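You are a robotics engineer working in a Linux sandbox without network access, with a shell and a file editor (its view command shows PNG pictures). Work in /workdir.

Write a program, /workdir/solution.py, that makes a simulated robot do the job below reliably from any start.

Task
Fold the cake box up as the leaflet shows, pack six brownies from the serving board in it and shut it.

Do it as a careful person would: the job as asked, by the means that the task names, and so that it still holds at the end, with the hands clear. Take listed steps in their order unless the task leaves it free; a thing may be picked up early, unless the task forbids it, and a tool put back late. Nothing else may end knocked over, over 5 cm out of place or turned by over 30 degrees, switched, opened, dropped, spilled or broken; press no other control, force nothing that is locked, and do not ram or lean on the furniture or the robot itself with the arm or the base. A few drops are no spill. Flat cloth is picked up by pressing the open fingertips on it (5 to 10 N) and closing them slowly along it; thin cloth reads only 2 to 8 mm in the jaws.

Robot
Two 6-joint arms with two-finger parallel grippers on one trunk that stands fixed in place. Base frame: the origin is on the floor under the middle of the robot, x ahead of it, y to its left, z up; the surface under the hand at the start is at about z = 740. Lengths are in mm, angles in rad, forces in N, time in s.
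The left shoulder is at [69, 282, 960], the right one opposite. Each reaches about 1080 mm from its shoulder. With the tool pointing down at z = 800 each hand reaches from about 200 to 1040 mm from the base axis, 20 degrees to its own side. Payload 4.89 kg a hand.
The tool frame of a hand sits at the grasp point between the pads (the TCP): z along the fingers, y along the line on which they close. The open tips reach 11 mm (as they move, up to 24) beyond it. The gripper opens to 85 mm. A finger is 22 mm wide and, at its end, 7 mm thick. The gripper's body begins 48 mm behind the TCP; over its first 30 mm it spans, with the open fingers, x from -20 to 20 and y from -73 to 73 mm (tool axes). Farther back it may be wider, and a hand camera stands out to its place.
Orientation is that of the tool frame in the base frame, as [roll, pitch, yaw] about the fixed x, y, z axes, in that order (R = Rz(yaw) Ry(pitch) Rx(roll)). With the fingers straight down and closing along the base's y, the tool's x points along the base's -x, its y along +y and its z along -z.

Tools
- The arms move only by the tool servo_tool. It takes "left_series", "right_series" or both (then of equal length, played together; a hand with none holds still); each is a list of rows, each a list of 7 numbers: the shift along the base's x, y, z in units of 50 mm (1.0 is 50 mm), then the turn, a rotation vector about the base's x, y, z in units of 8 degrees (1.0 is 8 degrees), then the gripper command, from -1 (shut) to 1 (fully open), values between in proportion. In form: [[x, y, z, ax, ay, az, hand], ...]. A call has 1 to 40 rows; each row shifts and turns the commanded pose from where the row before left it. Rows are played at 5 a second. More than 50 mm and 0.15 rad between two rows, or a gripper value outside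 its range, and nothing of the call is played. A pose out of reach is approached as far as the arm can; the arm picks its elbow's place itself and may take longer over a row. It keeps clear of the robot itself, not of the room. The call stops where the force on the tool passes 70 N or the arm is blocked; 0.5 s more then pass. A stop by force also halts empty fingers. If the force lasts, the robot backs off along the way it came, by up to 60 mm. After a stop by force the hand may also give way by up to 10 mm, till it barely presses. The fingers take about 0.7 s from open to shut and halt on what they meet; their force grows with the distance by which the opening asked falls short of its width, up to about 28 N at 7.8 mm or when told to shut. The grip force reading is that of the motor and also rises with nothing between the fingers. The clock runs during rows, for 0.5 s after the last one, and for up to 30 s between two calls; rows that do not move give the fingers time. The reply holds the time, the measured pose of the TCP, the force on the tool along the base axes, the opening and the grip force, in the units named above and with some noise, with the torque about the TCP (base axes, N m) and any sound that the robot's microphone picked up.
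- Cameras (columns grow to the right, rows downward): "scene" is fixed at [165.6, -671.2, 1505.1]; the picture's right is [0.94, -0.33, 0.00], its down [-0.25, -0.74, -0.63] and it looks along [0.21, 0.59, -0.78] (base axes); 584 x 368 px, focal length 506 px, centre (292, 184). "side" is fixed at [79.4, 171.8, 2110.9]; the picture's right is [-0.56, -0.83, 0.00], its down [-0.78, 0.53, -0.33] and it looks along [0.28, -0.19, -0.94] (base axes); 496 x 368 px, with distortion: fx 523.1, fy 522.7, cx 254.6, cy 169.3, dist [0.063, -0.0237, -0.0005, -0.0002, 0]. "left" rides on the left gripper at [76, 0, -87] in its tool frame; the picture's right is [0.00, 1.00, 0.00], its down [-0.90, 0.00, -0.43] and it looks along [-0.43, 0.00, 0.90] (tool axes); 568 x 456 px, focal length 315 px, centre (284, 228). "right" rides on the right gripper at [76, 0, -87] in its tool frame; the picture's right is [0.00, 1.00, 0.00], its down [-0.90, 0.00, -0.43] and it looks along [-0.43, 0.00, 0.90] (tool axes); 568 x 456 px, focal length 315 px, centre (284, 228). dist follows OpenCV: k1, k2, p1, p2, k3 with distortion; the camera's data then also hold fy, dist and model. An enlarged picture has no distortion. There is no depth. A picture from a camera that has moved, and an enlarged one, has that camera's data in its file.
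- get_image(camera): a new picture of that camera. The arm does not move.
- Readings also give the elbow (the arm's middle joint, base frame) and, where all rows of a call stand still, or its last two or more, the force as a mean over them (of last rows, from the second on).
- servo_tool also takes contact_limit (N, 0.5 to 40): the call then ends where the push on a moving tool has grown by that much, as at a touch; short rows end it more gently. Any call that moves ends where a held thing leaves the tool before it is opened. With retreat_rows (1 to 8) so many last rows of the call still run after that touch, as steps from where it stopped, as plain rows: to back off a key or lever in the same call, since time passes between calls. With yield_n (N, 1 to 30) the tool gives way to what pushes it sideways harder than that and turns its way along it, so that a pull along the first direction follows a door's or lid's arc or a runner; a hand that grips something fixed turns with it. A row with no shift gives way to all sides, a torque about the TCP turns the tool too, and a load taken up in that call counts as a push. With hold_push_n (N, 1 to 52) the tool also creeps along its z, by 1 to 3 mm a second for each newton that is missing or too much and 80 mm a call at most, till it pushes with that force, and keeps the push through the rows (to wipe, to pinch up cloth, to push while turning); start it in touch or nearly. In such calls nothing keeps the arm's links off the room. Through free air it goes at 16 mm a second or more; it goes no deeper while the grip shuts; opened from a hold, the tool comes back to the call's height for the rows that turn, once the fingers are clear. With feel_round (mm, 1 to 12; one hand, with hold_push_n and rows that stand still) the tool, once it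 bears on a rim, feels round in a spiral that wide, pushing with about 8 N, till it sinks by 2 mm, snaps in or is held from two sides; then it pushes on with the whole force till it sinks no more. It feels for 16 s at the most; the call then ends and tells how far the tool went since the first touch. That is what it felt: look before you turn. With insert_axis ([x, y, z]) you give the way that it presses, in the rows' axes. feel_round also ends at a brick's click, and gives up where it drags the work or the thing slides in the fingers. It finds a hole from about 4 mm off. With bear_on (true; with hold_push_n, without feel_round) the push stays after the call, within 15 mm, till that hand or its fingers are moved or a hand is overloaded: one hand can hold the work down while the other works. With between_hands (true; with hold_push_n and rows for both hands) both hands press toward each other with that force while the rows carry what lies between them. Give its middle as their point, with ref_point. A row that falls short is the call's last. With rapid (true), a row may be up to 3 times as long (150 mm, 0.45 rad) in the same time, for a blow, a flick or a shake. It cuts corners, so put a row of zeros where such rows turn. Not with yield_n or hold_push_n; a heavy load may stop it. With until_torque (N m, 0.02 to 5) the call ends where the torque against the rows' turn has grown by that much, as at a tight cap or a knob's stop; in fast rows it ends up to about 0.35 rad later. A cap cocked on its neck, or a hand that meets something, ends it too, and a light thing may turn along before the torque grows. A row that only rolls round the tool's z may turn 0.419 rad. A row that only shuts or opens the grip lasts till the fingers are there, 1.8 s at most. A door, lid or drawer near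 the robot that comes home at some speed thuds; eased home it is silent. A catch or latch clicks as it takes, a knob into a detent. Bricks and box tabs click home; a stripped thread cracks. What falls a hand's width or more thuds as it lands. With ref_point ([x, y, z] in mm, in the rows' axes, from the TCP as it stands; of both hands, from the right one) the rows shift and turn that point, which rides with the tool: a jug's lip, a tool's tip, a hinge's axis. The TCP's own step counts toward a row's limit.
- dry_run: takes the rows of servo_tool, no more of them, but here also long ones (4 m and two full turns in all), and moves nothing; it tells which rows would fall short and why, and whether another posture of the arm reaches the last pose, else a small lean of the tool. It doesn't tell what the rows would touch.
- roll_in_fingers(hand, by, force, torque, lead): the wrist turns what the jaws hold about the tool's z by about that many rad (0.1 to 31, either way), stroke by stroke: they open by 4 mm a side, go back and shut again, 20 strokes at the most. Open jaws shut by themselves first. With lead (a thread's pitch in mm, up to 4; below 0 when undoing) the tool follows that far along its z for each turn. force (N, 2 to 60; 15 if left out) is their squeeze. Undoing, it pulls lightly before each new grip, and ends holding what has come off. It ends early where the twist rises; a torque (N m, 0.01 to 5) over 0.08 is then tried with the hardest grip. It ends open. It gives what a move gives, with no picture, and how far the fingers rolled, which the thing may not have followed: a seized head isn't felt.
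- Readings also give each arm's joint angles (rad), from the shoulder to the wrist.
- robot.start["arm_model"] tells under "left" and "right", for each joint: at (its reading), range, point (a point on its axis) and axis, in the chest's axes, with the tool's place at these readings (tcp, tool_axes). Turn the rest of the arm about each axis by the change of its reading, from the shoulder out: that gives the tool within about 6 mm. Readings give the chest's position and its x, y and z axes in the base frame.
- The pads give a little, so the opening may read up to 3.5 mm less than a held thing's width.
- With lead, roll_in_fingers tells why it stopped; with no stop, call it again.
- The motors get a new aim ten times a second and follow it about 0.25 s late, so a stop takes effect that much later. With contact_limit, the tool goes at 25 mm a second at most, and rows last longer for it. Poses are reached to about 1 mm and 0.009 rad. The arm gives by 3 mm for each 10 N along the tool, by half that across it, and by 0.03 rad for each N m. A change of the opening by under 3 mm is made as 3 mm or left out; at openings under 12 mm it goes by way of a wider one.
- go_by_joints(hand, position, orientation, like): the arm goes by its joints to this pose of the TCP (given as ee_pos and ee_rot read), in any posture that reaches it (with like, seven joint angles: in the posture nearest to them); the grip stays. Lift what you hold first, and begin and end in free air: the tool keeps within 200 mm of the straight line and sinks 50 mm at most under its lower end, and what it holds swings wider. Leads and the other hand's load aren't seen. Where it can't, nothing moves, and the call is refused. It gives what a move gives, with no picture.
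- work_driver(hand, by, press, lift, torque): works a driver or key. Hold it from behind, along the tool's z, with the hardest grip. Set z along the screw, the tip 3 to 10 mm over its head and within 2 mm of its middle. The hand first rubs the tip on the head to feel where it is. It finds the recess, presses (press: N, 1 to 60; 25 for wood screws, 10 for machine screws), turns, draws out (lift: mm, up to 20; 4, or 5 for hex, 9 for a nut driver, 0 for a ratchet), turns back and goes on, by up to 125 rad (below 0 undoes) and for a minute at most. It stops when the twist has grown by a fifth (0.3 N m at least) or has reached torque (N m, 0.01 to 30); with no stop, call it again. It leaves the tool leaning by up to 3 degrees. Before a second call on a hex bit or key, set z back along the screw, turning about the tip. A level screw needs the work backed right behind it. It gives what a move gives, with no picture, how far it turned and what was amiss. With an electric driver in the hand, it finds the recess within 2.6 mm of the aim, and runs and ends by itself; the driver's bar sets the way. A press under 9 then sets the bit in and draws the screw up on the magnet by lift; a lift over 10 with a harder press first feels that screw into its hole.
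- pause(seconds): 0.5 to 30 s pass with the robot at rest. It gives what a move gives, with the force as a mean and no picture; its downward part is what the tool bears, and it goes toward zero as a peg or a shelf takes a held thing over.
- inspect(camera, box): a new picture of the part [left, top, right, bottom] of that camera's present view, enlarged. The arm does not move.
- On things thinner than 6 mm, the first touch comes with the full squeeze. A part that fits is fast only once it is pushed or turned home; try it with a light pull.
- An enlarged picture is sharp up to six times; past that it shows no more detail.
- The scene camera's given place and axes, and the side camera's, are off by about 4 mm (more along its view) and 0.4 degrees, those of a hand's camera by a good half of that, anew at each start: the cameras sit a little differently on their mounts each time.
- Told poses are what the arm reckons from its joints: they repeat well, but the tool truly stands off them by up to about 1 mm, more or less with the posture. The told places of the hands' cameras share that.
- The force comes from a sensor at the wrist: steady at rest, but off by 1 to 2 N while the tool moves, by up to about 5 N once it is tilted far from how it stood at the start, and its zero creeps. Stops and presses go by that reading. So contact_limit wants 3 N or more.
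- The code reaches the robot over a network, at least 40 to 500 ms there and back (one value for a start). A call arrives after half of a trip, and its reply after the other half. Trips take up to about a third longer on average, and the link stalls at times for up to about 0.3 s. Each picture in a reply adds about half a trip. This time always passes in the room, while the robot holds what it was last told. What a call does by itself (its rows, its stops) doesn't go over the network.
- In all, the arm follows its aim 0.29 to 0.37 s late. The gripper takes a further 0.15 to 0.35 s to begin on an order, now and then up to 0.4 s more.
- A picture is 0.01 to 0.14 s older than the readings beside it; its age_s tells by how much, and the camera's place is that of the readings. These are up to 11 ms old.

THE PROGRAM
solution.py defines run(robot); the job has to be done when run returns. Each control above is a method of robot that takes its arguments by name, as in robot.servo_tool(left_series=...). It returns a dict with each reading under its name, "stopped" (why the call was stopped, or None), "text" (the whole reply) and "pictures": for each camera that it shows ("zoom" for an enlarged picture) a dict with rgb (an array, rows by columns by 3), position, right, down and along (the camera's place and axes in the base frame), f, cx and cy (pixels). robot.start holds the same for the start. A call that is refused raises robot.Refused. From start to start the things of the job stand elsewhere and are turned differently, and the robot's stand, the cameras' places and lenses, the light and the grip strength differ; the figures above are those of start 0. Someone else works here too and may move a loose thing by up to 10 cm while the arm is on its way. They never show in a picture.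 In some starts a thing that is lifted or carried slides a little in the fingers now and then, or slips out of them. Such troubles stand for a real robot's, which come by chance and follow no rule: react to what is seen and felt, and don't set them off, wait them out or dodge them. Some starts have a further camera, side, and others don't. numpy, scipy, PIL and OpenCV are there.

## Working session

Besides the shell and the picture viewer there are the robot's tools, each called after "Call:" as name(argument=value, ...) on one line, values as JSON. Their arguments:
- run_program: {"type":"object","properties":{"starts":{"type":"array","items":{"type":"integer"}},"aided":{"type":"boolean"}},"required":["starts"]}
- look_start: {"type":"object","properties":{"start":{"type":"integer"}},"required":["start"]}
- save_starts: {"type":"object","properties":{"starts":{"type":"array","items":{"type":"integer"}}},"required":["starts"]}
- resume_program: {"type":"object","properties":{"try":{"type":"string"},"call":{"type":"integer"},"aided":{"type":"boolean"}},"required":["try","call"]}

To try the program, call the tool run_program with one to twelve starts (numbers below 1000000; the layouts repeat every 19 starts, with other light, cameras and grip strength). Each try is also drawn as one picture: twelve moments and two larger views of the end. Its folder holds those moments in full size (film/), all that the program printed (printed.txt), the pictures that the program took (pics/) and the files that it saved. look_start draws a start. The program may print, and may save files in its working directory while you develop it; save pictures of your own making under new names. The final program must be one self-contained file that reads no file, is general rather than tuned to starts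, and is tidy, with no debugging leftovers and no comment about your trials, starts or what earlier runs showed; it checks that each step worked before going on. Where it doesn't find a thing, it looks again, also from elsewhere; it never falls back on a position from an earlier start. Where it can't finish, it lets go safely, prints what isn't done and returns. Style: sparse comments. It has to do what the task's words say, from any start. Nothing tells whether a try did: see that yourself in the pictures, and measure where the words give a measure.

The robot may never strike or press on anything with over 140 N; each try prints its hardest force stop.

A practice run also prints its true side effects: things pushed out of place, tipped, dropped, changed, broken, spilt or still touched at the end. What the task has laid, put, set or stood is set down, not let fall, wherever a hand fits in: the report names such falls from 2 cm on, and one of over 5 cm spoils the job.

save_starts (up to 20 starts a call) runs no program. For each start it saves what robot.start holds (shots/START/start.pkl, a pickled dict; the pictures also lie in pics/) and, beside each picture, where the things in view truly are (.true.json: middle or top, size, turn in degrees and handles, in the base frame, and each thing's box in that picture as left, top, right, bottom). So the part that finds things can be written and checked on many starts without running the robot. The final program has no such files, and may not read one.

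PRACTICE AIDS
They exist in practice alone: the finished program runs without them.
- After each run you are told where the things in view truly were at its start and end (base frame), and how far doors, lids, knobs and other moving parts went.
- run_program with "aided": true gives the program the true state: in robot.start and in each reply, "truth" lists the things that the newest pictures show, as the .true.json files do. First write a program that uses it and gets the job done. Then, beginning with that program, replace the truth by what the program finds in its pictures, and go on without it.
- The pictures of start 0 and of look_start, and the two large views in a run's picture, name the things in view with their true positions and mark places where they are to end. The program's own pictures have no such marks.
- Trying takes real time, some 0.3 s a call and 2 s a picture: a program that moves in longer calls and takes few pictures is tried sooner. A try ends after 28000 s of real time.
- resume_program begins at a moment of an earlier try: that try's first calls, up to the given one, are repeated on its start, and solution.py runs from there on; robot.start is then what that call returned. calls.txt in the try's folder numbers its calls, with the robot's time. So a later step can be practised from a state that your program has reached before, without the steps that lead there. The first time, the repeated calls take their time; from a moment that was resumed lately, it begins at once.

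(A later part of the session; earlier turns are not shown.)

```bash
cd /workdir && cat dev/p1.py
```

```text
"""Fold the cake box as its leaflet shows, pack six brownies in it and shut it.

One hand holds the card down while the other folds. Card springs back, so each crease is
bent well past the angle at which it is to rest. Lengths are in mm, angles in degrees.
"""
import re
from contextlib import suppress
from itertools import product

import cv2
import numpy as np
from scipy.optimize import least_squares
from scipy.spatial.transform import Rotation

TABLE = 740.0
NEAR, BACK, UP = np.eye(3)

# The blank in its own frame: x across, y toward the lid, z up from the table.
CARD = 3.0
SIDE_HINGE, SIDE_WIDTH = 81.3, 39.7
EAR_HINGE = 83.0
FRONT_HINGE, BACK_HINGE, WALL = -86.5, 86.6, 39.0
WING_HINGE, WING_WIDTH = 77.0, 31.5
LID_LENGTH, FLAP_WIDTH = 163.2, 30.2
FLAP_HINGE = BACK_HINGE + WALL + LID_LENGTH

BROWNIE, BROWNIE_HEIGHT = 38.0, 22.0
BOARD_LENGTH, BOARD_WIDTH, BOARD_HEIGHT = 440.0, 75.0, 8.0

# Half the breadth of a fingertip, measured across the line on which the fingers close.
FINGER = 11.0


class Stuck(Exception):
    """A step did not work out."""


def sin(angle):
    return np.sin(np.radians(angle))


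def cos(angle):
    return np.cos(np.radians(angle))


def polar(radius, angle):
    return radius * np.array([cos(angle), sin(angle)])


def bearing(vector):
    return np.degrees(np.arctan2(vector[1], vector[0]))


def wrap(angle, period=360):
    return (angle + period / 2) % period - period / 2


def unit(vector):
    return np.asarray(vector, float) / np.linalg.norm(vector)


def rotation(vector):
    return Rotation.from_rotvec(vector).as_matrix()


def tip_reach(opening):
    return np.interp(opening, [0, 20, 45, 65, 85], [23.7, 23.5, 21.5, 17.5, 11.0])


def tip_of(pose):
    return pose[0] + pose[1][:, 2] * tip_reach(pose[2])


def raised(pose, height):
    return pose[0] + UP * height, *pose[1:]


class Frame:
    """A frame on the table whose y points along `heading`; `side` = -1 mirrors its x."""

    def __init__(self, x, y, heading, side=1):
        self.origin, self.heading, self.side = np.array([x, y, TABLE]), heading, side
        self.axes = np.array([[side * sin(heading), cos(heading), 0],
                              [-side * cos(heading), sin(heading), 0], [0, 0, 1]])

    def shifted(self, dx, dy, turn=0):
        return Frame(*self.to_base([dx, dy, 0])[:2], self.heading + turn, self.side)

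    def squared_to(self, other, turn=0):
        """This frame, turned by quarter turns till it points about like `other`, and on by `turn`."""
        heading = other.heading + wrap(self.heading - other.heading, 90) + turn
        return Frame(*self.origin[:2], heading, other.side)

    def to_base(self, points):
        return np.asarray(points, float) @ self.axes.T + self.origin

    def from_base(self, points):
        return (np.asarray(points, float) - self.origin) @ self.axes

    def patch(self, xs, ys, z):
        """A level grid of points in the base frame, with one row for each y."""
        return self.to_base(np.dstack([*np.meshgrid(xs, ys), np.full((len(ys), len(xs)), z)]))

    def pose(self, at, opening=0, lean=0, toward=BACK, camera=NEAR):
        """The hand with the middle of its fingertips at `at`, leaning to the side `toward`."""
        z = self.axes @ (-unit(toward) * sin(lean) - UP * cos(lean))
        y = unit(np.cross(z, self.axes @ camera))
        return self.to_base(at) - z * tip_reach(opening), np.c_[np.cross(y, z), y, z], opening

    def grip(self, z, opening, lean):
        """The hand round what stands at the origin, with the lowest corner of its fingertips at z."""
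        return self.pose([-5 * sin(lean), 0, z + FINGER * sin(lean)], opening, lean, NEAR)

    def jaws(self, one, other):
        """The hand with the inner corners of its fingertips at two points (y, z)."""
        front, back = sorted((np.array(one, float), np.array(other, float)), key=lambda p: p[0])
        return self.pose([0, *(front + back) / 2], np.linalg.norm(back - front), -bearing(back - front))


# ---------------------------------------------------------------- arms


class Arm:
    """Kinematics and rough shape of one arm."""

    JOINTS = [0, 1, 3, 4, 5, 6]

    def __init__(self, model, chest):
        self.zero, self.limits, self.points, self.axes = (
            np.array(model[key], float)[self.JOINTS] for key in ("at", "range", "point", "axis"))
        self.points += chest
        self.limits[2, 0] += 0.25  # short of a straight elbow
        self.axes /= np.linalg.norm(self.axes, axis=1, keepdims=True)
        self.tcp = np.add(model["tcp"], chest)
        self.tool = Rotation.from_matrix(np.transpose(model["tool_axes"])).as_matrix()

    def forward(self, joints):
        turned, shift, points, axes = np.eye(3), np.zeros(3), [], []
        for point, axis, turn in zip(self.points, self.axes,
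                                     rotation(self.axes * (joints - self.zero)[:, None])):
            points.append(turned @ point + shift)
            axes.append(turned @ axis)
            shift, turned = shift + turned @ (point - turn @ point), turned @ turn
        return turned @ self.tcp + shift, turned @ self.tool, np.array(points), np.array(axes)

    def inverse(self, joints, pose):
        """Joints for the pose, near the given ones, and their margin (rad; below 0: no reach)."""
        for _ in range(30):
            tcp, tool, points, axes = self.forward(joints)
            error = np.r_[pose[0] - tcp, 300 * Rotation.from_matrix(pose[1] @ tool.T).as_rotvec()]
            if np.linalg.norm(error) < 0.5:
                break
            jacobian = np.r_[np.cross(axes, tcp - points).T, 300 * axes.T]
            step = jacobian.T @ np.linalg.solve(jacobian @ jacobian.T + 25 * np.eye(6), error)
            joints = joints + step * min(1, 0.3 / np.abs(step).max())
        else:
            return joints, -1.0
        wrist_radius = np.linalg.norm((points[4] - points[0])[:2])
        return joints, min(*(joints - self.limits[:, 0]), *(self.limits[:, 1] - joints),
                           abs(np.sin(joints[4])), (wrist_radius - 160) / 150)

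    def capsules(self, joints, opening):
        tcp, tool, points, axes = self.forward(joints)
        tip, y, spread = tip_reach(opening), opening / 2, opening / 85
        hand = [((0, 0, -80), (0, 0, -270), 42), ((40, 0, -120), (80, 0, -100), 25),
                ((-43, 0, -92), (-43, 0, -110), 22)]
        for s in (-1, 1):
            hand += [((0, s * (y + 3), tip - 8), (0, s * (y + 5), tip - 42), 12),
                     ((0, s * (y + 5), tip - 45), (0, s * 20, -70), 19),
                     ((0, s * (y + 18), tip - 52), (0, s * (53 + 12 * spread), -62 - 22 * spread), 17)]
        out = axes[1] * np.sign(axes[1] @ (points[1] - points[0]))
        elbow = points[2] + out * ((points[1] - points[2]) @ out)
        down = axes[4] * np.sign(axes[4] @ (tcp - points[4]))
        links = [(points[4] - 15 * down, points[4] + 100 * down), (points[4], points[3] - 15 * out),
                 (points[3], points[2]), (points[2], elbow + 15 * out), (elbow, points[1])]
        return (np.r_[np.array([part[:2] for part in hand]) @ tool.T + tcp, links],
                np.r_[[part[2] for part in hand], 45, 45, 45, 62, 60])


def clearance(one, other):
    """The smallest gap between two sets of capsules."""
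    u, v = np.diff(one[0], axis=1), np.diff(other[0], axis=1).transpose(1, 0, 2)
    w = one[0][:, None, 0] - other[0][None, :, 0]
    uu, vv, uv, uw, vw = ((a * b).sum(-1) for a, b in ((u, u), (v, v), (u, v), (u, w), (v, w)))
    s = np.clip((uv * vw - uw * vv) / np.maximum(uu * vv - uv * uv, 1e-6), 0, 1)
    t = np.clip((uv * s + vw) / vv, 0, 1)
    s = np.clip((uv * t - uw) / uu, 0, 1)
    gap = np.linalg.norm(w + u * s[..., None] - v * t[..., None], axis=-1)
    return (gap - one[1][:, None] - other[1]).min()


class Hand:
    """One hand, moved through poses (TCP, tool axes, opening)."""

    def __init__(self, robot, name, readings):
        self.robot, self.name, self.readings = robot, name, readings
        self.arm = Arm(readings["arm_model"][name], readings["chest position"])
        self.aim = (*self.measured(), self.read("gripper_width").clip(0, 85))
        self.other, self.clicks = None, 0
        self.camera_error, self.wood_hues = np.zeros(6), []

    def read(self, key):
        return np.array(self.readings[f"{self.name}_{key}"], float)

    def measured(self):
        return self.read("ee_pos"), Rotation.from_euler("xyz", self.read("ee_rot")).as_matrix()

    def joints(self):
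        return self.read("joint angles")[Arm.JOINTS]

    def tip(self):
        return tip_of((*self.measured(), self.aim[2]))

    def wait(self):
        self.readings.update(self.robot.pause(seconds=0.6))

    def force(self):
        self.wait()
        return self.read("mean force")

    def view(self):
        picture = self.robot.get_image(camera=self.name)["pictures"][self.name]
        view = View(picture, self.camera_error, self.wood_hues)
        self.wood_hues = view.wood_hues
        return view

    def offset(self, shift, opening=None):
        return self.aim[0] + shift, self.aim[1], self.aim[2] if opening is None else opening

    def path(self, poses, step):
        path = [self.aim]
        for tcp, tool, opening in poses:
            tcp0, tool0, opening0 = path[-1]
            turn = Rotation.from_matrix(tool @ tool0.T).as_rotvec()
            count = int(np.ceil(max(np.linalg.norm(tcp - tcp0) / step, np.linalg.norm(turn) / 0.13, 0.5)))
            for k in np.arange(1, count + 1) / count:
                path.append((tcp0 + k * (tcp - tcp0), rotation(k * turn) @ tool0,
                             opening0 + k * (opening - opening0)))
        return path[1:]

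    def postures(self, path):
        joints = self.joints()
        for pose in path:
            joints, margin = self.arm.inverse(joints, pose)
            yield margin, self.arm.capsules(joints, pose[2])

    def ease(self, poses, other=None):
        """How well the arm goes through the poses, with the other hand where it is or at `other`.

        Below 0 it meets a joint's limit or the other arm; at 1 it has room to spare.
        """
        *_, (limit, obstacle) = self.other.postures(self.other.path([other or self.other.aim], 60))
        postures = list(self.postures(self.path(poses, 40)))
        if other:
            postures = postures[len(self.path(poses[:1], 40)) - 1:]
        return min(1, limit / 0.4 if other else 1,
                   *(min(margin / 0.4, clearance(shape, obstacle) / 20) for margin, shape in postures))

    def move(self, *poses, **options):
        if self.ease(poses) < 0:
            raise Stuck(f"the {self.name} arm has no room for a move")
        return self.play(*poses, **options)

    def play(self, *poses, step=40, rest=0, **options):
        """Go through the poses, `step` mm a row. Tells whether a touch ended the move."""
        path = self.path(poses, step)
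        path += path[-1:] * rest
        while path:
            rows = [[*(b[0] - a[0]) / 50, *Rotation.from_matrix(b[1] @ a[1].T).as_rotvec(degrees=True) / 8,
                     np.clip(b[2] / 42.5 - 1, -1, 1)] for a, b in zip([self.aim] + path, path[:40])]
            reply = self.robot.servo_tool(**{self.name + "_series": np.array(rows).tolist()}, **options)
            self.readings.update(reply)
            self.clicks += "".join(re.findall(r"heard:.*", reply["text"])).count("click")
            if not reply["stopped"]:
                self.aim, path = path[len(rows) - 1], path[len(rows):]
                continue
            row = re.search(r"row (\d+)", reply["stopped"])
            done = min(int(row[1]), len(rows)) if row else len(rows)
            self.aim = (*self.measured(), path[done - 1][2])
            if "left the tool" in reply["stopped"]:
                path = self.path(path[done:], max(step, 5))
            elif "contact_limit" in options:
                return True
            else:
                raise Stuck(f"the {self.name} hand was stopped: {reply['stopped']}")
        return False

    def touch(self, pose):
        return self.move(pose, step=1.5, contact_limit=3)

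    def press(self, force):
        self.move(self.aim, rest=5, hold_push_n=force, bear_on=True, insert_axis=[0, 0, -1])
        self.aim = (*self.measured(), self.aim[2])

    def let_go(self, shift=(0, 0, 0), step=8):
        """End a press. Its aim lay deeper than the hand, so the aim is taken anew in free air."""
        self.move(self.offset(UP * 30), self.offset(UP * 36 + shift), step=step, rest=3)
        self.aim = (*self.measured(), self.aim[2])

    def withdraw(self):
        """Set down a brownie, if one is held, let go and rise."""
        self.aim = (*self.measured(), self.aim[2])
        if BROWNIE - 3.5 < self.aim[2] < BROWNIE:
            self.play(self.offset(UP * (TABLE + 3 - self.tip()[2])), step=3, contact_limit=4)
        self.play(self.offset(0, min(85, self.aim[2] + 12)), rest=3)
        self.play(self.offset(UP * max(0, TABLE + 220 - self.tip()[2])), step=10)

    def travel(self, pose, height=70):
        """Go to a pose, round the other hand and with the fingertips at least `height` up on the way."""
        ends = [raised(end, max(0, TABLE + height - tip_of(end)[2])) for end in (self.aim, pose)]
        ways = [[*ends, pose]]
        if self.ease(ways[0]) < 0.6:
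            away = unit(((ends[0][0] + ends[1][0]) / 2 - self.other.aim[0]) * (1, 1, 0))
            ways += [[ends[0], *((end[0] + shift, *end[1:]) for end in ends), ends[1], pose]
                     for shift in (away * 50, away * 100)]
        self.move(*max(ways, key=lambda way: self.ease(way) - len(way) / 50), rest=1)


# ---------------------------------------------------------------- vision


class View:
    """A picture and its camera; `error` shifts and turns the camera in its own axes.

    `wood_hues` are the table's hues in that camera's earlier pictures.
    """

    def __init__(self, picture, error=np.zeros(6), wood_hues=()):
        self.picture = picture
        self.place(error)
        self.rgb = np.asarray(picture["rgb"], np.float32) + 2
        smooth = np.log(cv2.GaussianBlur(self.rgb, (0, 0), 1.0))
        self.hue, self.light = smooth[..., 2] - smooth[..., 0], smooth[..., 1]
        self.green = self.light - (smooth[..., 0] + smooth[..., 2]) / 2
        lit = self.light > np.percentile(self.light, 80) - 0.6
        # The table is the warmest of the colours that fill much of the picture.
        hues = self.hue[lit]
        hue = np.percentile(hues, 4)
        for _ in range(4):
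            hue = np.percentile(hues[(hues > hue - 0.1) & (hues < hue + 0.2)], 40)
        self.wood_hues = [*wood_hues, hue + 0.015]
        self.wood_hue = sorted(self.wood_hues)[len(self.wood_hues) // 4]
        wood = lit & (np.abs(self.hue - self.wood_hue) < 0.08)
        self.wood_light, self.wood_green = np.median(self.light[wood]), np.median(self.green[wood])
        # A brownie's top is reddish brown.
        self.cake = np.float32((self.light < self.wood_light - 0.15) & (self.hue < self.wood_hue + 0.33)
                               & (self.green < self.wood_green - 0.065))

    def place(self, error):
        told = np.transpose([self.picture[key] for key in ("right", "down", "along")])
        self.origin = self.picture["position"] + told @ error[:3]
        self.axes = told @ rotation(error[3:])

    def pixels(self, points):
        local = (points - self.origin) @ self.axes
        return (self.picture["f"] * local[..., :2] / np.maximum(local[..., 2:], 1)
                + [self.picture["cx"] - 0.5, self.picture["cy"] - 0.5])

    def points(self, pixels, z):
        """Where the pixels' rays meet the level z."""
        flat = (pixels - np.array([self.picture["cx"] - 0.5, self.picture["cy"] - 0.5])) / self.picture["f"]
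        rays = flat @ self.axes[:, :2].T + self.axes[:, 2]
        return self.origin + rays * ((z - self.origin[2]) / rays[..., 2])[..., None]

    def sample(self, image, points):
        pixels = self.pixels(points).astype(np.float32)
        return cv2.remap(image, pixels[..., 0], pixels[..., 1], cv2.INTER_LINEAR, borderValue=[np.nan] * 4)

    def card_map(self):
        """1 on card, whose hue lies between the wood's and white, 0 elsewhere, NaN on cake and in shade."""
        card = np.interp(self.hue - self.wood_hue, [0, 0.26, 0.33, 0.41], [0, 1, 1, 0])
        return np.float32(np.where((self.light > self.wood_light - 0.7) & (self.cake == 0), card, np.nan))


def outline(*corners, z=CARD, sides=(1, -1)):
    """Points and outward normals along a line that has the card on its left, and its mirror image."""
    rows = []
    for a, b in zip(np.array(corners, float), np.array(corners[1:], float)):
        along, length = unit(b - a), np.linalg.norm(b - a)
        for t in np.arange(2 + (length - 4) % 4 / 2, length - 1.9, 4):
            x, y = a + along * t
            rows += [(s * x, y, z, s * along[1], -along[0], 0) for s in sides]
    return np.array(rows)


def side_outline(s):
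    return outline((84.7, -133.5), (109, -133.5), (119.5, -113.5), (119.5, -83), (121, -83), (121, 83),
                   (119.5, 83), (119.5, 108), (109, 128), (84.7, 128), sides=[s])


def wing_outline(s):
    return outline((85, 133.1), (93, 139.6), (101, 149.6), (108.5, 163.6), (108.5, 270), (77, 282), sides=[s])


FRONT = outline((0, -169.5), (28, -169.5), (31, -172.5), (59, -172.5), (62, -169.5), (76.5, -169.5),
                (79.5, -132.3))
FRONT_WALL = outline((83.5, -125.5), (83.5, -96))
SLOTS = np.r_[outline((27, -77.3), (63.5, -77.3)), outline((63.5, -81.7), (27, -81.7))]
BACK_WALL = outline((83, 96), (83, 125.6))
FLAP = outline((72, 288.8), (61, 319), (0, 319))
LID = np.r_[wing_outline(1), wing_outline(-1), FLAP]
BLANK = np.r_[FRONT, side_outline(1), side_outline(-1), LID]
FRONT_RIM = outline((0, -88), (80.9, -88), z=41.5)
RIM = np.r_[FRONT_RIM, outline((80.9, -88), (80.9, 80), z=41.5)]


def search(views, edges, frame, radius, turns):
    """The frame, within `radius` of the given one, in which level edges match the pictures best."""
    cell, middle = 4.0, edges[:, :3].mean(0)
    arm = int(np.linalg.norm(edges[:, :3] - middle, axis=1).max() / cell) + 5
    half = int(radius / cell) + arm
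    centre = frame.to_base(middle)
    xs, ys = np.mgrid[-half:half + 1, -half:half + 1]
    grid = centre + cell * np.dstack([xs, ys, np.zeros_like(xs)])
    maps = np.array([view.sample(view.card_map(), grid) for view in views]) - 0.5
    card = (np.nansum(maps, 0) / np.maximum(np.isfinite(maps).sum(0), 1)).astype(np.float32)
    best = (-1, frame)
    for turn in turns:
        axes = frame.shifted(0, 0, turn).axes
        kernel = np.zeros((2 * arm + 1,) * 2, np.float32)
        for out in (-11, -5, 5, 11):
            cells = np.rint((edges[:, :3] + out * edges[:, 3:] - middle) @ axes.T / cell).astype(int) + arm
            np.add.at(kernel, (cells[:, 0], cells[:, 1]), -np.sign(out) / (2 * len(edges)))
        score = cv2.filter2D(card, -1, kernel)[arm:-arm, arm:-arm]
        if score.max() > best[0]:
            found = grid[arm:-arm, arm:-arm][np.unravel_index(score.argmax(), score.shape)] - axes @ middle
            best = (score.max(), Frame(*found[:2], frame.heading + turn, frame.side))
    return best


def find_edges(view, frame, edges, reach):
    """Which edge points show a step from card to wood within `reach`, and at which pixels."""
    offsets = np.arange(-reach - 2, reach + 2.1, 0.5)
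    points, normals = frame.to_base(edges[:, :3]), edges[:, 3:] @ frame.axes.T
    lines = points[:, None] + normals[:, None] * offsets[:, None]
    rgb = np.mean([view.sample(view.rgb, lines + t * np.cross(UP, normals)[:, None])
                   for t in (-1.5, -0.5, 0.5, 1.5)], 0)
    red = rgb[..., 0]
    pale = (rgb[..., 2] * np.exp(-view.wood_hue) - red) / 0.33
    inside = sum(pale[:, k:k - 8] for k in range(4)) / 4
    outside = sum(pale[:, k + 5:pale.shape[1] + k - 3] for k in range(4)) / 4
    level = red[:, 1:-7]
    plausible = ((inside > 0.55 * level) & (inside < 1.6 * level) & (outside < 0.5 * level)
                 & (red[:, 7:-1] > 0.25 * level) & (level > 0.55 * np.exp(view.wood_light)))
    step = np.nan_to_num(inside - outside)
    peak = np.where(plausible, step, 0).argmax(1).clip(1, step.shape[1] - 2)
    rows = np.arange(len(edges))
    before, top, after = (step[rows, peak + k] for k in (-1, 0, 1))
    found = plausible[rows, peak] & (top > 0.45 * level[rows, peak]) & (top >= np.maximum(before, after))
    at = offsets[peak + 4] + 0.25 * (after - before) / np.maximum(2 * top - before - after, 1e-3)
    beyond = points[:, None] + normals[:, None] * np.add.outer(at, [6, 9, 12])[..., None]
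    found &= np.nansum(view.sample(view.cake, beyond), 1) < 1.5
    return found, view.pixels(points + normals * at[:, None])[found]


def fit(views, frame, edges, calibrate=False):
    """Refine a frame on the edges in the views of one camera, with that camera's error if asked.

    Returns the frame, the error and which edge points were seen in their place.
    """
    error = np.zeros(6 if calibrate else 0)
    spread = np.array([100, 100, 100, 3, 3, 8, 0.005, 0.005, 0.005])[:3 + len(error)]

    def misfit(values, matches, slack):
        moved, gaps = frame.shifted(*values[:3]), []
        for view, (found, pixels) in zip(views, matches):
            if calibrate:
                view.place(values[3:])
            seen = moved.from_base(view.points(pixels, TABLE + edges[found, 2]))
            gaps.extend(((seen - edges[found, :3]) * edges[found, 3:]).sum(1))
        return np.r_[slack * np.arctan(np.divide(gaps, slack)), 2 * values / spread]

    for reach in (14, 10, 6, 3):
        matches = [find_edges(view, frame, edges, reach) for view in views]
        values = least_squares(misfit, np.r_[0, 0, 0, error], args=(matches, reach / 2), x_scale="jac").x
        misfit(values, matches, 1)
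        frame, error = frame.shifted(*values[:3]), values[3:]
    return frame, error, np.any([find_edges(view, frame, edges, 2)[0] for view in views], 0)


def firmness(edges, seen):
    """How many of the seen edge points' worth fix a frame in its worst direction."""
    points, normals = edges[seen, :3] - edges[:, :3].mean(0), edges[seen, 3:]
    rows = np.c_[normals[:, :2], np.cross(points, normals)[:, 2] / 60]
    return np.linalg.eigvalsh(rows.T @ rows)[0]


class Brownie(Frame):
    """A brownie on some level. If it stands on a side, it is thin along its x."""

    def __init__(self, x, y, heading, level, stands=False):
        super().__init__(x, y, heading)
        self.level, self.stands = level, stands
        self.size = np.roll([BROWNIE, BROWNIE, BROWNIE_HEIGHT], 1 if stands else 0)

    def corners(self):
        """The centres of its rounded corners."""
        middle = UP * (self.level + self.size[2] / 2)
        return self.to_base(middle + np.array(list(product((-1, 1), repeat=3))) * (self.size / 2 - 3))

    def share_seen(self, view):
        """How much of its top's middle looks like cake in a view."""
        xs, ys = (np.linspace(7 - half, half - 7, 9) for half in self.size[:2] / 2)
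        return view.sample(view.cake, self.patch(xs, ys, self.level + self.size[2])).mean()


def find_brownies(view, floor=lambda point: BOARD_HEIGHT):
    """The brownies in a view, fitted to their outlines; `floor` gives the level under a point."""
    tops = view.cake > 0
    mask = (tops | (view.light < view.wood_light - 1.45)).astype(np.uint8)
    for operation in (cv2.MORPH_CLOSE, cv2.MORPH_OPEN):
        mask = cv2.morphologyEx(mask, operation, np.ones((3, 3)))
    count, labels = cv2.connectedComponents(mask)
    directions, found = polar(1, np.arange(0, 360, 10)), []
    for label in np.flatnonzero(np.bincount(labels[tops], minlength=count)[1:] > 30) + 1:
        pixels = np.argwhere(labels == label)[:, ::-1].astype(float)
        middle = view.points(pixels.mean(0), TABLE + 20)
        scale = (middle - view.origin) @ view.axes[:, 2] / view.picture["f"]
        if not (scale > 0 and 0.4 < len(pixels) * (scale / BROWNIE) ** 2 < 3):
            continue
        z, extent = floor(middle), (pixels @ directions).max(0)

        def misfit(values, stands):
            corners = view.pixels(Brownie(*values[:3], z, stands).corners())
            return np.r_[(extent - (corners @ directions).max(0)) * scale - values[3], 2 * (values[3] - 2)]

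        fits = [(least_squares(misfit, [*middle[:2], turn, 2], loss="soft_l1", args=[stands]), stands)
                for stands, turns in ((False, (0, 30, 60)), (True, (0, 45, 90, 135))) for turn in turns]
        best, stands = min(fits, key=lambda each: each[0].cost)
        if best.fun.std() < 0.8 + scale / 2 and abs(best.x[3] - 2) < 1.5 + scale:
            found.append(Brownie(*best.x[:3], z, stands))
    return found
```

View /workdir/runs/135_start214/film.png

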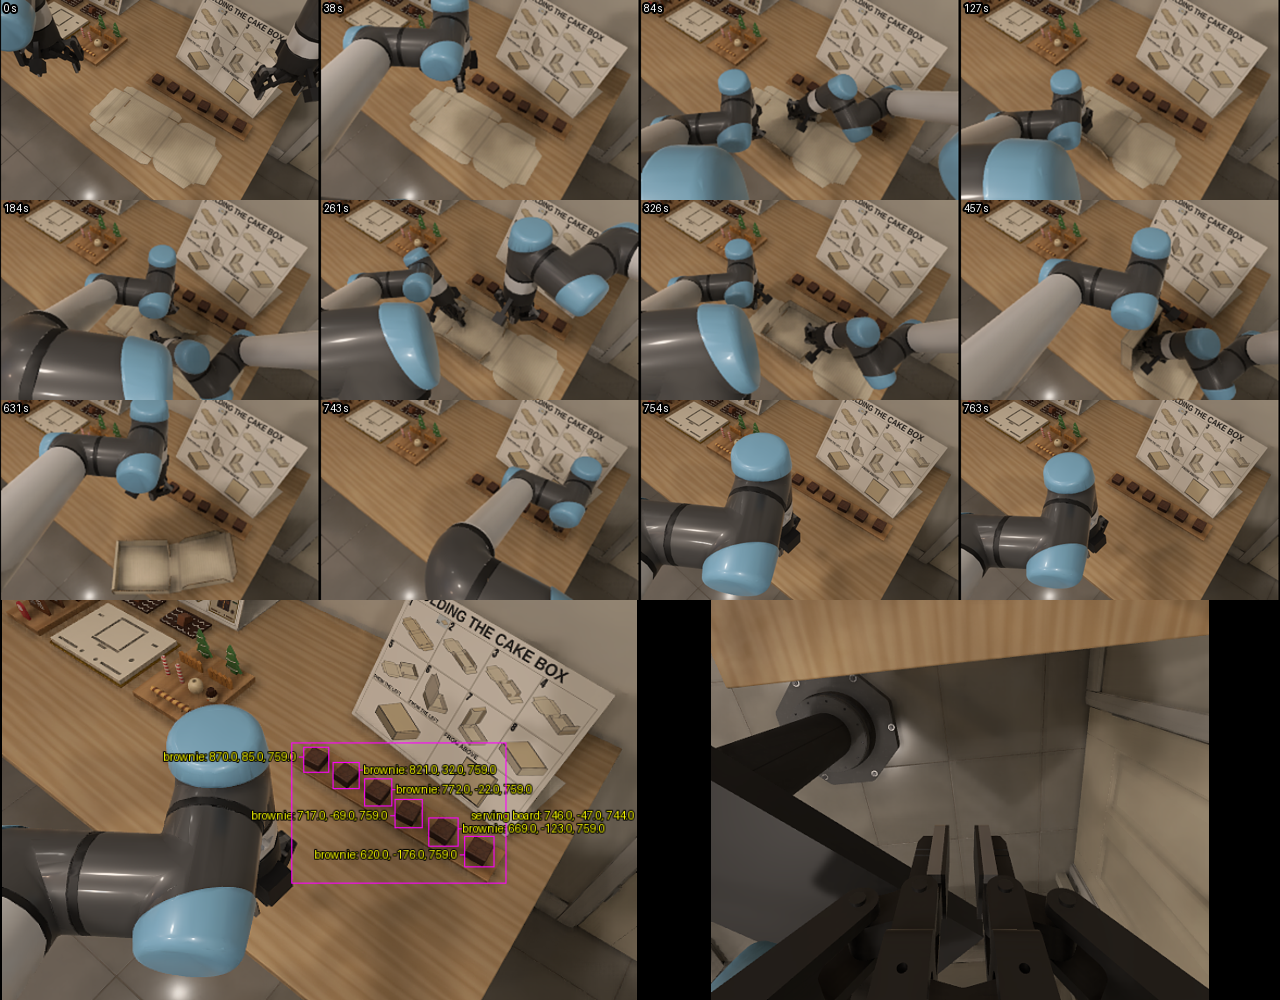

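```bash
cd /workdir && sed -n 1,400p dev/p2.py
```

```text
# ---------------------------------------------------------------- the job


class FrontPlane:
    """Poses of the hand by points (u, z), where u is measured out from the front wall's hinge."""

    def __init__(self, box, x=0):
        self.frame = box.shifted(x, FRONT_HINGE)

    def pose(self, u, z, lean=0, opening=0):
        return self.frame.pose([0, -u, z], opening, lean)

    def at_crease(self, wall, lean, off, opening=0):
        """The fingertips `off` short of the crease atop the wall, which stands at the angle `wall`."""
        return self.pose(*polar(WALL, wall) + (0, CARD / 2) + polar(off, 90 + lean), lean, opening)

    def astride(self, inner, outer):
        return self.frame.jaws(*((-u, z) for u, z in (inner, outer)))

    def from_outside(self, outer, opening=84, slant=130):
        return self.astride(outer + polar(opening, slant), outer)

    def from_inside(self, lean, opening):
        """The outer finger leaning over the top of the upright wall."""
        outer = (0, 41) + polar(26, lean - 90)
        return self.astride(outer - polar(opening, lean), outer)


class LidPlane:
    """Poses of the hand by points (y, z) in the plane in which the lid swings; at 180 it is shut."""

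    def __init__(self, box):
        self.box = box

    @staticmethod
    def point(angle, along, off):
        return (BACK_HINGE, CARD / 2 + WALL) + polar(along, angle) + polar(off, angle - 90)

    def finger(self, tip, opening=0, lean=35):
        """One fingertip's inner corner at `tip`, the other on the side to which the hand leans."""
        return self.box.pose([0, *tip + np.sign(lean) * polar(opening / 2, -lean)], opening, lean)

    def on_lid(self, angle, along, off, opening=0, lean=35):
        return self.finger(self.point(angle, along, off), opening, lean)

    def behind(self, angle, y):
        """One finger on the lid, the other behind the back wall, where it keeps the box in place."""
        return self.box.jaws(self.point(angle, 60, CARD / 2), (y, 25))

    def on_corner(self, gap, flap, down=26, squeeze=0, off=0):
        """One finger on the lid, which stands `gap` open, the other `down` the flap, bent by `flap`."""
        angle = 180 - gap
        on_flap = (self.point(angle, LID_LENGTH, off) + polar(down, angle + flap)
                   + polar(CARD / 2 - squeeze, angle + flap - 90))
        return self.box.jaws(self.point(angle, LID_LENGTH - 30, off + CARD / 2), on_flap)


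class Job:
    """`front` is the hand at the box's front end, `rear` the one at its lid."""

    SPOTS = [(x, y) for y in (-29, 31) for x in (46, 0, -46)]

    def __init__(self, robot):
        self.robot, readings = robot, dict(robot.start)
        self.hands = [Hand(robot, name, readings) for name in ("left", "right")]
        self.hands[0].other, self.hands[1].other = self.hands[::-1]
        self.front = self.rear = self.box = self.board = None
        self.headroom = 70

    # Looking

    def scene(self):
        return View(self.robot.get_image(camera="scene")["pictures"]["scene"])

    def rest_pose(self, hand):
        """High up and near the hand's shoulder, swung out from the box."""
        shoulder = hand.arm.points[0]
        heading = bearing(self.box.origin - shoulder) + 35 * np.sign(shoulder[1])
        return self.box.pose([*self.box.from_base(shoulder + [*polar(400, heading), 0])[:2], 300])

    def step_aside(self, hand):
        hand.travel(self.rest_pose(hand), self.headroom)

    def look(self, hand, y, x=-5, height=210, turn=0):
        """A view of a place from above, or aslant where the arm is too short for that."""
        toward = unit([*self.box.from_base(hand.arm.points[0])[:2] - (x, y), 0])
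        camera = [*polar(1, turn), 0]
        poses = [self.box.pose([x, y, height] + toward * height * sin(lean), 0, lean, toward, camera)
                 for lean in (0, 8, 16, 24, 32)]
        hand.travel(max(poses, key=lambda pose: hand.ease([pose])), self.headroom)
        return hand.view()

    def locate(self, hand, edges, y=None):
        """Find the box anew by some of its edges, from over y or the hand's own end. Returns the view."""
        if y is None:
            y = -70 if hand is self.front else 130
        for x, height in ((-5, 210), (-5, 210), (-45, 280), (35, 280), (-5, 210)):
            view = self.look(hand, y, x, height)
            frame, _, seen = fit([view], self.box, edges)
            if firmness(edges, seen) >= 8:
                self.box = frame
                return view
            frame = search([view, self.scene()], edges, self.box, 130, range(-45, 46, 3))[1]
            frame, _, seen = fit([view], frame, edges)
            if firmness(edges, seen) >= 8:
                self.box = frame
        raise Stuck("the box is not to be seen")

    def lies_flat(self, view, edges):
        return find_edges(view, self.box, edges, 2)[0].mean() > 0.4

    def survey(self):
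        ahead = Frame(600, 0, 90)
        for x, turn in ((-170, 0), (-110, 40), (-110, -40)):
            for hand, y in zip(self.hands, (190, -190)):
                hand.travel(ahead.pose([x, y, 370], camera=[*polar(-1, turn), 0]), 300)
            views = [self.scene()] + [hand.view() for hand in self.hands]
            score, blank = search(views, BLANK, ahead, 420, range(0, 360, 3))
            brownies = [found.origin for view in views for found in find_brownies(view)
                        if np.linalg.norm(found.origin - blank.origin) < 500]
            if score > 0.45 and len(brownies) > 2:
                break
        else:
            raise Stuck("the blank and the brownies are not to be seen")
        side = -np.sign(blank.from_base(np.median(brownies, 0))[0])
        self.box = Frame(*blank.origin[:2], blank.heading, side)
        self.front, self.rear = self.hands if side > 0 else self.hands[::-1]

        views = []
        for hand in self.hands:
            hand.travel(self.rest_pose(hand), 300)
        for hand, y in ((self.rear, 110), (self.front, 30)):
            self.step_aside(hand.other)
            views += self.calibrate(hand, y)
        self.find_board(views)

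    def calibrate(self, hand, y):
        """Find how the hand's camera really sits, from views of the blank with the wrist turned."""
        for _ in range(3):
            views = [self.locate(hand, BLANK, y)]
            views += [self.look(hand, y, turn=turn) for turn in (45, -45)]
            frame, error, _ = fit(views, self.box, BLANK, calibrate=True)
            if sum(firmness(BLANK, find_edges(view, frame, BLANK, 2)[0]) >= 8 for view in views) >= 2:
                self.box, hand.camera_error = frame, error
                return views
        raise Stuck("the views of the blank do not agree")

    def find_board(self, views):
        """The frame of the row of brownies."""
        places = []
        for extra in (None, (-90, -60), (-90, 80), (-20, 0)):
            if extra:
                views = [self.look(self.front, extra[1], extra[0], 280)]
            for view in views:
                for found in find_brownies(view):
                    if all(np.linalg.norm(found.origin - place) > 30 for place in places):
                        places.append(found.origin)
            lines = [Frame(*a[:2], bearing(b - a)) for a in places for b in places if a is not b]
            rows = [[place for place in places if abs(line.from_base(place)[0]) < 15] for line in lines]
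            row = max(rows, key=len, default=[])
            if len(row) >= 6:
                break
        if len(row) < 4:
            raise Stuck("the serving board is not to be seen")
        middle = np.mean(row, 0)
        turn = wrap(bearing(np.linalg.svd(row - middle)[2][0]) - self.box.heading, 180)
        self.board = Frame(*middle[:2], self.box.heading + turn, self.box.side)

    # Holding and bending

    def holding(self, x, y, toward, lean=33, level=CARD):
        """The closed fingers on the card, leaning out of the other hand's way."""
        return self.box.pose([x, y, level], 0, lean, toward, np.cross(toward, UP) * np.sign(toward[1]))

    def hold(self, hand, pose, force):
        hand.travel(raised(pose, 55))
        if hand.move(raised(pose, 9), step=5, contact_limit=5) or not hand.touch(raised(pose, -6)):
            hand.let_go()
            return False
        hand.press(force)
        return True

    def hold_and_locate(self, hand, edges, hold, force, look_at=None):
        """Pin the box down, then have the other hand see where it lies."""
        for _ in range(3):
            self.step_aside(hand.other)
            pose = self.holding(*hold)
            held = self.hold(hand, pose, force)
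            self.locate(hand.other, edges, look_at)
            if held and np.linalg.norm(tip_of(self.holding(*hold)) - tip_of(pose)) < 12:
                return
            hand.let_go()
        raise Stuck("the box could not be held down")

    def beside(self, hinge, out, camera=NEAR, level=0):
        """Poses by (r, z) that put the narrow side of the closed fingers at r out from a hinge."""
        return lambda r, z: self.box.pose(hinge + out * (r + FINGER) + UP * (z + level), camera=camera)

    def camera_side(self, hand, *places):
        """The side, front or back, on which the camera suits the arm better with the hand turned across."""
        return max((BACK, -BACK),
                   key=lambda camera: hand.ease([self.box.pose(place, camera=camera) for place in places]))

    def feel_table(self, hand, hinge, out, camera, clear):
        """As `beside`, with the table's level felt at r = `clear` or, where it ends, through the card."""
        at = self.beside(hinge, out, camera)
        for r, cover in ((clear, 0), (0, CARD)):
            hand.travel(at(r, cover + 5))
            hand.touch(at(r, cover - 4))
            level = hand.tip()[2] - TABLE - cover
            if level > -1:
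                break
        hand.move(at(r, 12), at(clear, 12), at(clear, 3), step=10)
        return self.beside(hinge, out, camera, level)

    def fold_panel(self, hand, hinge, out, width, tail, times=1, camera=NEAR):
        """Raise a flat panel by friction on its edge, then bend it on through the points of `tail`."""
        at = self.feel_table(hand, hinge, out, camera, width + 6)
        idle = hand.force()
        # The first stroke slips off, but leaves the edge high enough for the second.
        hand.move(at(width + 6, 0.3), at(width, 0.3), at(width - 10, 0),
                  *(at(width * cos(a) - 11, width * sin(a)) for a in (6, 12, 18, 24)),
                  at(width + 6, 0.45 * width), at(width + 6, 0.6), step=3.5)
        hand.move(at(width + 1, 0.5), at(width - 7, 0), *self.arc(at, width, range(12, 61, 6)),
                  at(0, 0.68 * width), step=3)
        risen = (hand.force() - idle) @ self.box.axes @ out > 2
        for _ in range(times if risen else 0):
            hand.move(*(at(*point) for point in tail), step=4, rest=2)
            hand.move(*(at(*point) for point in tail[::-1]), at(14, 0.7 * width), step=8)
        hand.move(at(25, 0.75 * width), at(25, 70), step=10)
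        return risen

    @staticmethod
    def arc(at, width, angles):
        return [at(width * cos(a) - 7 * min(1, (90 - a) / 50), width * (sin(a) - 0.1) - 1.5) for a in angles]

    # The steps

    def fold_side(self, s):
        edges = np.r_[FRONT, SLOTS, LID, BACK_WALL, side_outline(-1)]

        def roles(end):
            """The working hand, the middle of the hinge for it, and the place and lean of the other hand."""
            return (self.rear if end > 0 else self.front, NEAR * SIDE_HINGE * s + BACK * 15 * end,
                    (-42 * s, -30 * end, -BACK * 0.9 * end - NEAR * 0.3 * s))

        def ease(hand, hinge, hold):
            at = self.beside(hinge, NEAR * s)
            poses = [at(SIDE_WIDTH + 6, 70), at(SIDE_WIDTH + 6, 0), at(-28, 10)]
            return hand.ease(poses, self.holding(*hold))

        hand, hinge, hold = max(map(roles, (-1, 1)), key=lambda plan: ease(*plan))
        self.hold_and_locate(hand.other, edges, hold, 50)
        for _ in range(3):
            risen = self.fold_panel(hand, hinge, NEAR * s, SIDE_WIDTH,
                                    [(-10, 27), (-21, 26), (-27, 19), (-28, 10)], 4)
            view = self.locate(hand, edges)
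            if risen and not self.lies_flat(view, side_outline(s)):
                hand.other.let_go()
                return
        raise Stuck("a side did not come up")

    def work_place(self):
        """A place beside the board, with room for a finger between, where both arms work at ease."""
        front, rear = self.front, self.rear

        def ease(box):
            at_front = [*(box.pose([x, -105, z]) for x, z in ((135, 70), (135, 10), (-135, 10))),
                        FrontPlane(box).from_outside((60, 8))]
            at_lid = [box.pose([-135, 105, 70]), box.pose([0, 335, 0]),
                      *(box.pose([0, 312, z], 0, 35) for z in (40, 150))]
            return min(0.55, front.ease(at_front, self.rest_pose(rear)),
                       rear.ease(at_lid, self.rest_pose(front)))

        reach = (-10, -190) if self.box.side > 0 else (0, -50)
        return max((self.board.shifted(BOARD_WIDTH / 2 + 36 + SIDE_HINGE + SIDE_WIDTH, y)
                    for y in np.linspace(*reach, 10)), key=ease)

    def slide_blank(self):
        """Take the blank by its raised side and draw it to the work place."""
        goal, grip = self.work_place(), [SIDE_HINGE, 0, 16]
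        edges = np.r_[FRONT, SLOTS, LID, side_outline(-1)]

        def ease(hand, camera):
            poses = [frame.pose(grip, camera=camera) for frame in (self.box, goal)]
            return hand.ease(poses, self.rest_pose(hand.other))

        hand, camera = max(product(self.hands, (-BACK, BACK)), key=lambda plan: ease(*plan))
        self.step_aside(hand.other)
        for _ in range(4):
            self.locate(hand, edges, 30)
            turn, shift = wrap(goal.heading - self.box.heading), goal.origin - self.box.origin
            if abs(turn) < 2 and np.linalg.norm(shift) < 6:
                return
            frames = [self.box]
            for k in np.linspace(0, 1, 9):
                frame = Frame(*(self.box.origin + k * shift)[:2], self.box.heading + k * turn, goal.side)
                gap = self.board.from_base(frame.to_base(BLANK[:, :3]))[:, 0].min() - BOARD_WIDTH / 2
                origin = frame.origin + self.board.axes[:, 0] * max(0, 15 - gap)
                frames.append(Frame(*origin[:2], frame.heading, goal.side))
            hand.travel(self.box.pose([SIDE_HINGE + 3, 0, 60], 40, camera=camera))
            astride = self.box.pose(np.add(grip, NEAR * 3), 40, camera=camera)
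            if not hand.move(astride, step=5, contact_limit=5):
                hand.move(self.box.pose(grip, camera=camera), step=1, rest=4)
                hand.move(*(frame.pose(grip, camera=camera) for frame in frames), step=8, rest=2)
                hand.move(hand.offset(0, 24), rest=3)
                self.box = goal
            hand.move(hand.offset(UP * 50), step=15)
        raise Stuck("the blank could not be drawn clear of the board")

    def fold_sides(self):
        self.fold_side(1)
        self.slide_blank()
        self.fold_side(-1)

    def fold_ear(self, hand, s, end):
        """Sweep a finger round the ear's hinge, rising so that the ear's tip does not drag on the floor."""
        way = [(135, 92, 12), (125, 104, 12)]
        for a in (*range(-10, 160, 20), 160):
            along, across = polar(28, a + 90), polar(1, a)
            way.append((*EAR_HINGE + along + (1.5 + np.abs(across) @ [FINGER, 8]) * across,
                        np.interp(a, (30, 110), (12, 18))))
        way = [self.box.pose([s * x, end * y, z]) for x, y, z in way]
        hand.travel(way[0])
        if not hand.move(*way, step=6, contact_limit=10):
            hand.move(*way[:-6:-1], step=10)
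        hand.move(hand.offset(self.box.axes @ [0, 4 * end, 52]), step=10)
        if end < 0:
            # The ear has drawn its side outward; the side has to stand upright for the front wall.
            at = self.beside(NEAR * SIDE_HINGE * s - BACK * 50, NEAR * s)
            hand.travel(at(24, 27))
            hand.move(at(-2, 27), at(15, 27), at(15, 70), step=6)

    def ear_is_in(self, view, s, end):
        """The ear's fluted top edge shows along the end of the tray."""
        ears = [self.box.shifted(s * SIDE_HINGE, end * EAR_HINGE, turn * s * end * self.box.side)
                for turn in (-15, -9, -3, 3)]
        lines = np.vstack([ear.patch(-s * np.arange(6, 37), np.arange(-6, 7), 40) for ear in ears])
        light = np.log(view.sample(view.rgb, lines).sum(2))
        return np.median(np.abs(light[:, 6:] + light[:, :-6] - 2 * light[:, 3:-3]), 1).max() > 0.22

    def fold_ears(self):
        for hand, end, edges, wall, y, force in ((self.rear, 1, LID, BACK_WALL, -45, 25),
                                                 (self.front, -1, np.r_[FRONT, SLOTS], FRONT_WALL, 50, 40)):
            self.hold_and_locate(hand.other, edges, (0, y, -BACK * end), force)
            out = (-end, end)
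            for _ in range(3):
                for s in out:
                    self.fold_ear(hand, s, end)
                view = self.locate(hand, np.r_[edges, wall])
                out = [s for s in out if not self.ear_is_in(view, s, end)]
                if not out:
                    break
            else:
                raise Stuck("an ear did not turn in")
            if hand is self.rear:
                self.front.let_go()

    def lift_front_edge(self):
        """Stroke the inner wall's edge upward, till it stays high enough for a finger to pass under it."""
        hand = self.front
        camera = self.camera_side(hand, [0, -190, 0], [0, -150, 30])
        at = self.feel_table(hand, BACK * FRONT_HINGE, -BACK, camera, 90)
        hand.move(at(90, 0.3), at(76, 0), *(at(*polar(76 - 0.15 * a, a)) for a in range(5, 41, 5)),
                  at(92, 48), at(90, 1), step=4)
        hand.move(at(83, 1), at(80, 4), at(76, 14), at(70, 24), at(66, 28), step=4, rest=1)
        hand.move(at(90, 26), at(95, 70), step=8)

    def crease_front(self):
        """Bend the crease at the wall's top far over, with the jaws as a splint on the crease next to it."""
        hand = self.front
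        for _ in range(3):
            self.lift_front_edge()
            plane = max((FrontPlane(self.box, x) for x in (0, 40, -40)), key=lambda plane: min(
                0.6, hand.ease([plane.from_outside((88, 8)), plane.at_crease(3, 38, 4)])))
            hand.move(plane.from_outside((88, 50)), plane.from_outside((88, 8)), rest=2)
            under = map(plane.from_outside, ((50, 8), (41, 12), (32, 15)))
            if not hand.move(*under, step=4, contact_limit=16):
                hand.move(plane.from_outside((30, 21), 40), plane.from_outside((30, 25), 20),
                          step=1.5, rest=2)
                hand.move(plane.at_crease(40, -50, -1, 8), plane.at_crease(40, -50, -1), step=1, rest=4)
                if hand.read("gripper_width") > 1.5:
                    break
            hand.move(plane.from_outside((88, 25)), plane.from_outside((88, 50)), step=8)
        else:
            raise Stuck("the front wall did not come up")
        hand.move(*(plane.at_crease(40, lean, -1) for lean in range(-45, 1, 5)),
                  *(plane.at_crease(wall, 0, 0) for wall in (30, 20, 10, 3)), step=3)
        hand.move(*(plane.at_crease(3, lean, lean / 10) for lean in range(2, 39, 4)), rest=2)
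        hand.move(*(plane.at_crease(wall, 32 - wall / 4, 5) for wall in range(10, 61, 10)),
                  plane.at_crease(45, 10, 5), step=4)
        hand.move(hand.offset(0, 50), rest=3)
        hand.move(plane.pose(25, 100, 0, 64), step=15)

    def roll_front(self):
        """One finger raises the front wall, the other rolls the inner wall over till its tabs click in."""
        hand, plane = self.front, FrontPlane(self.box)
        self.crease_front()
```

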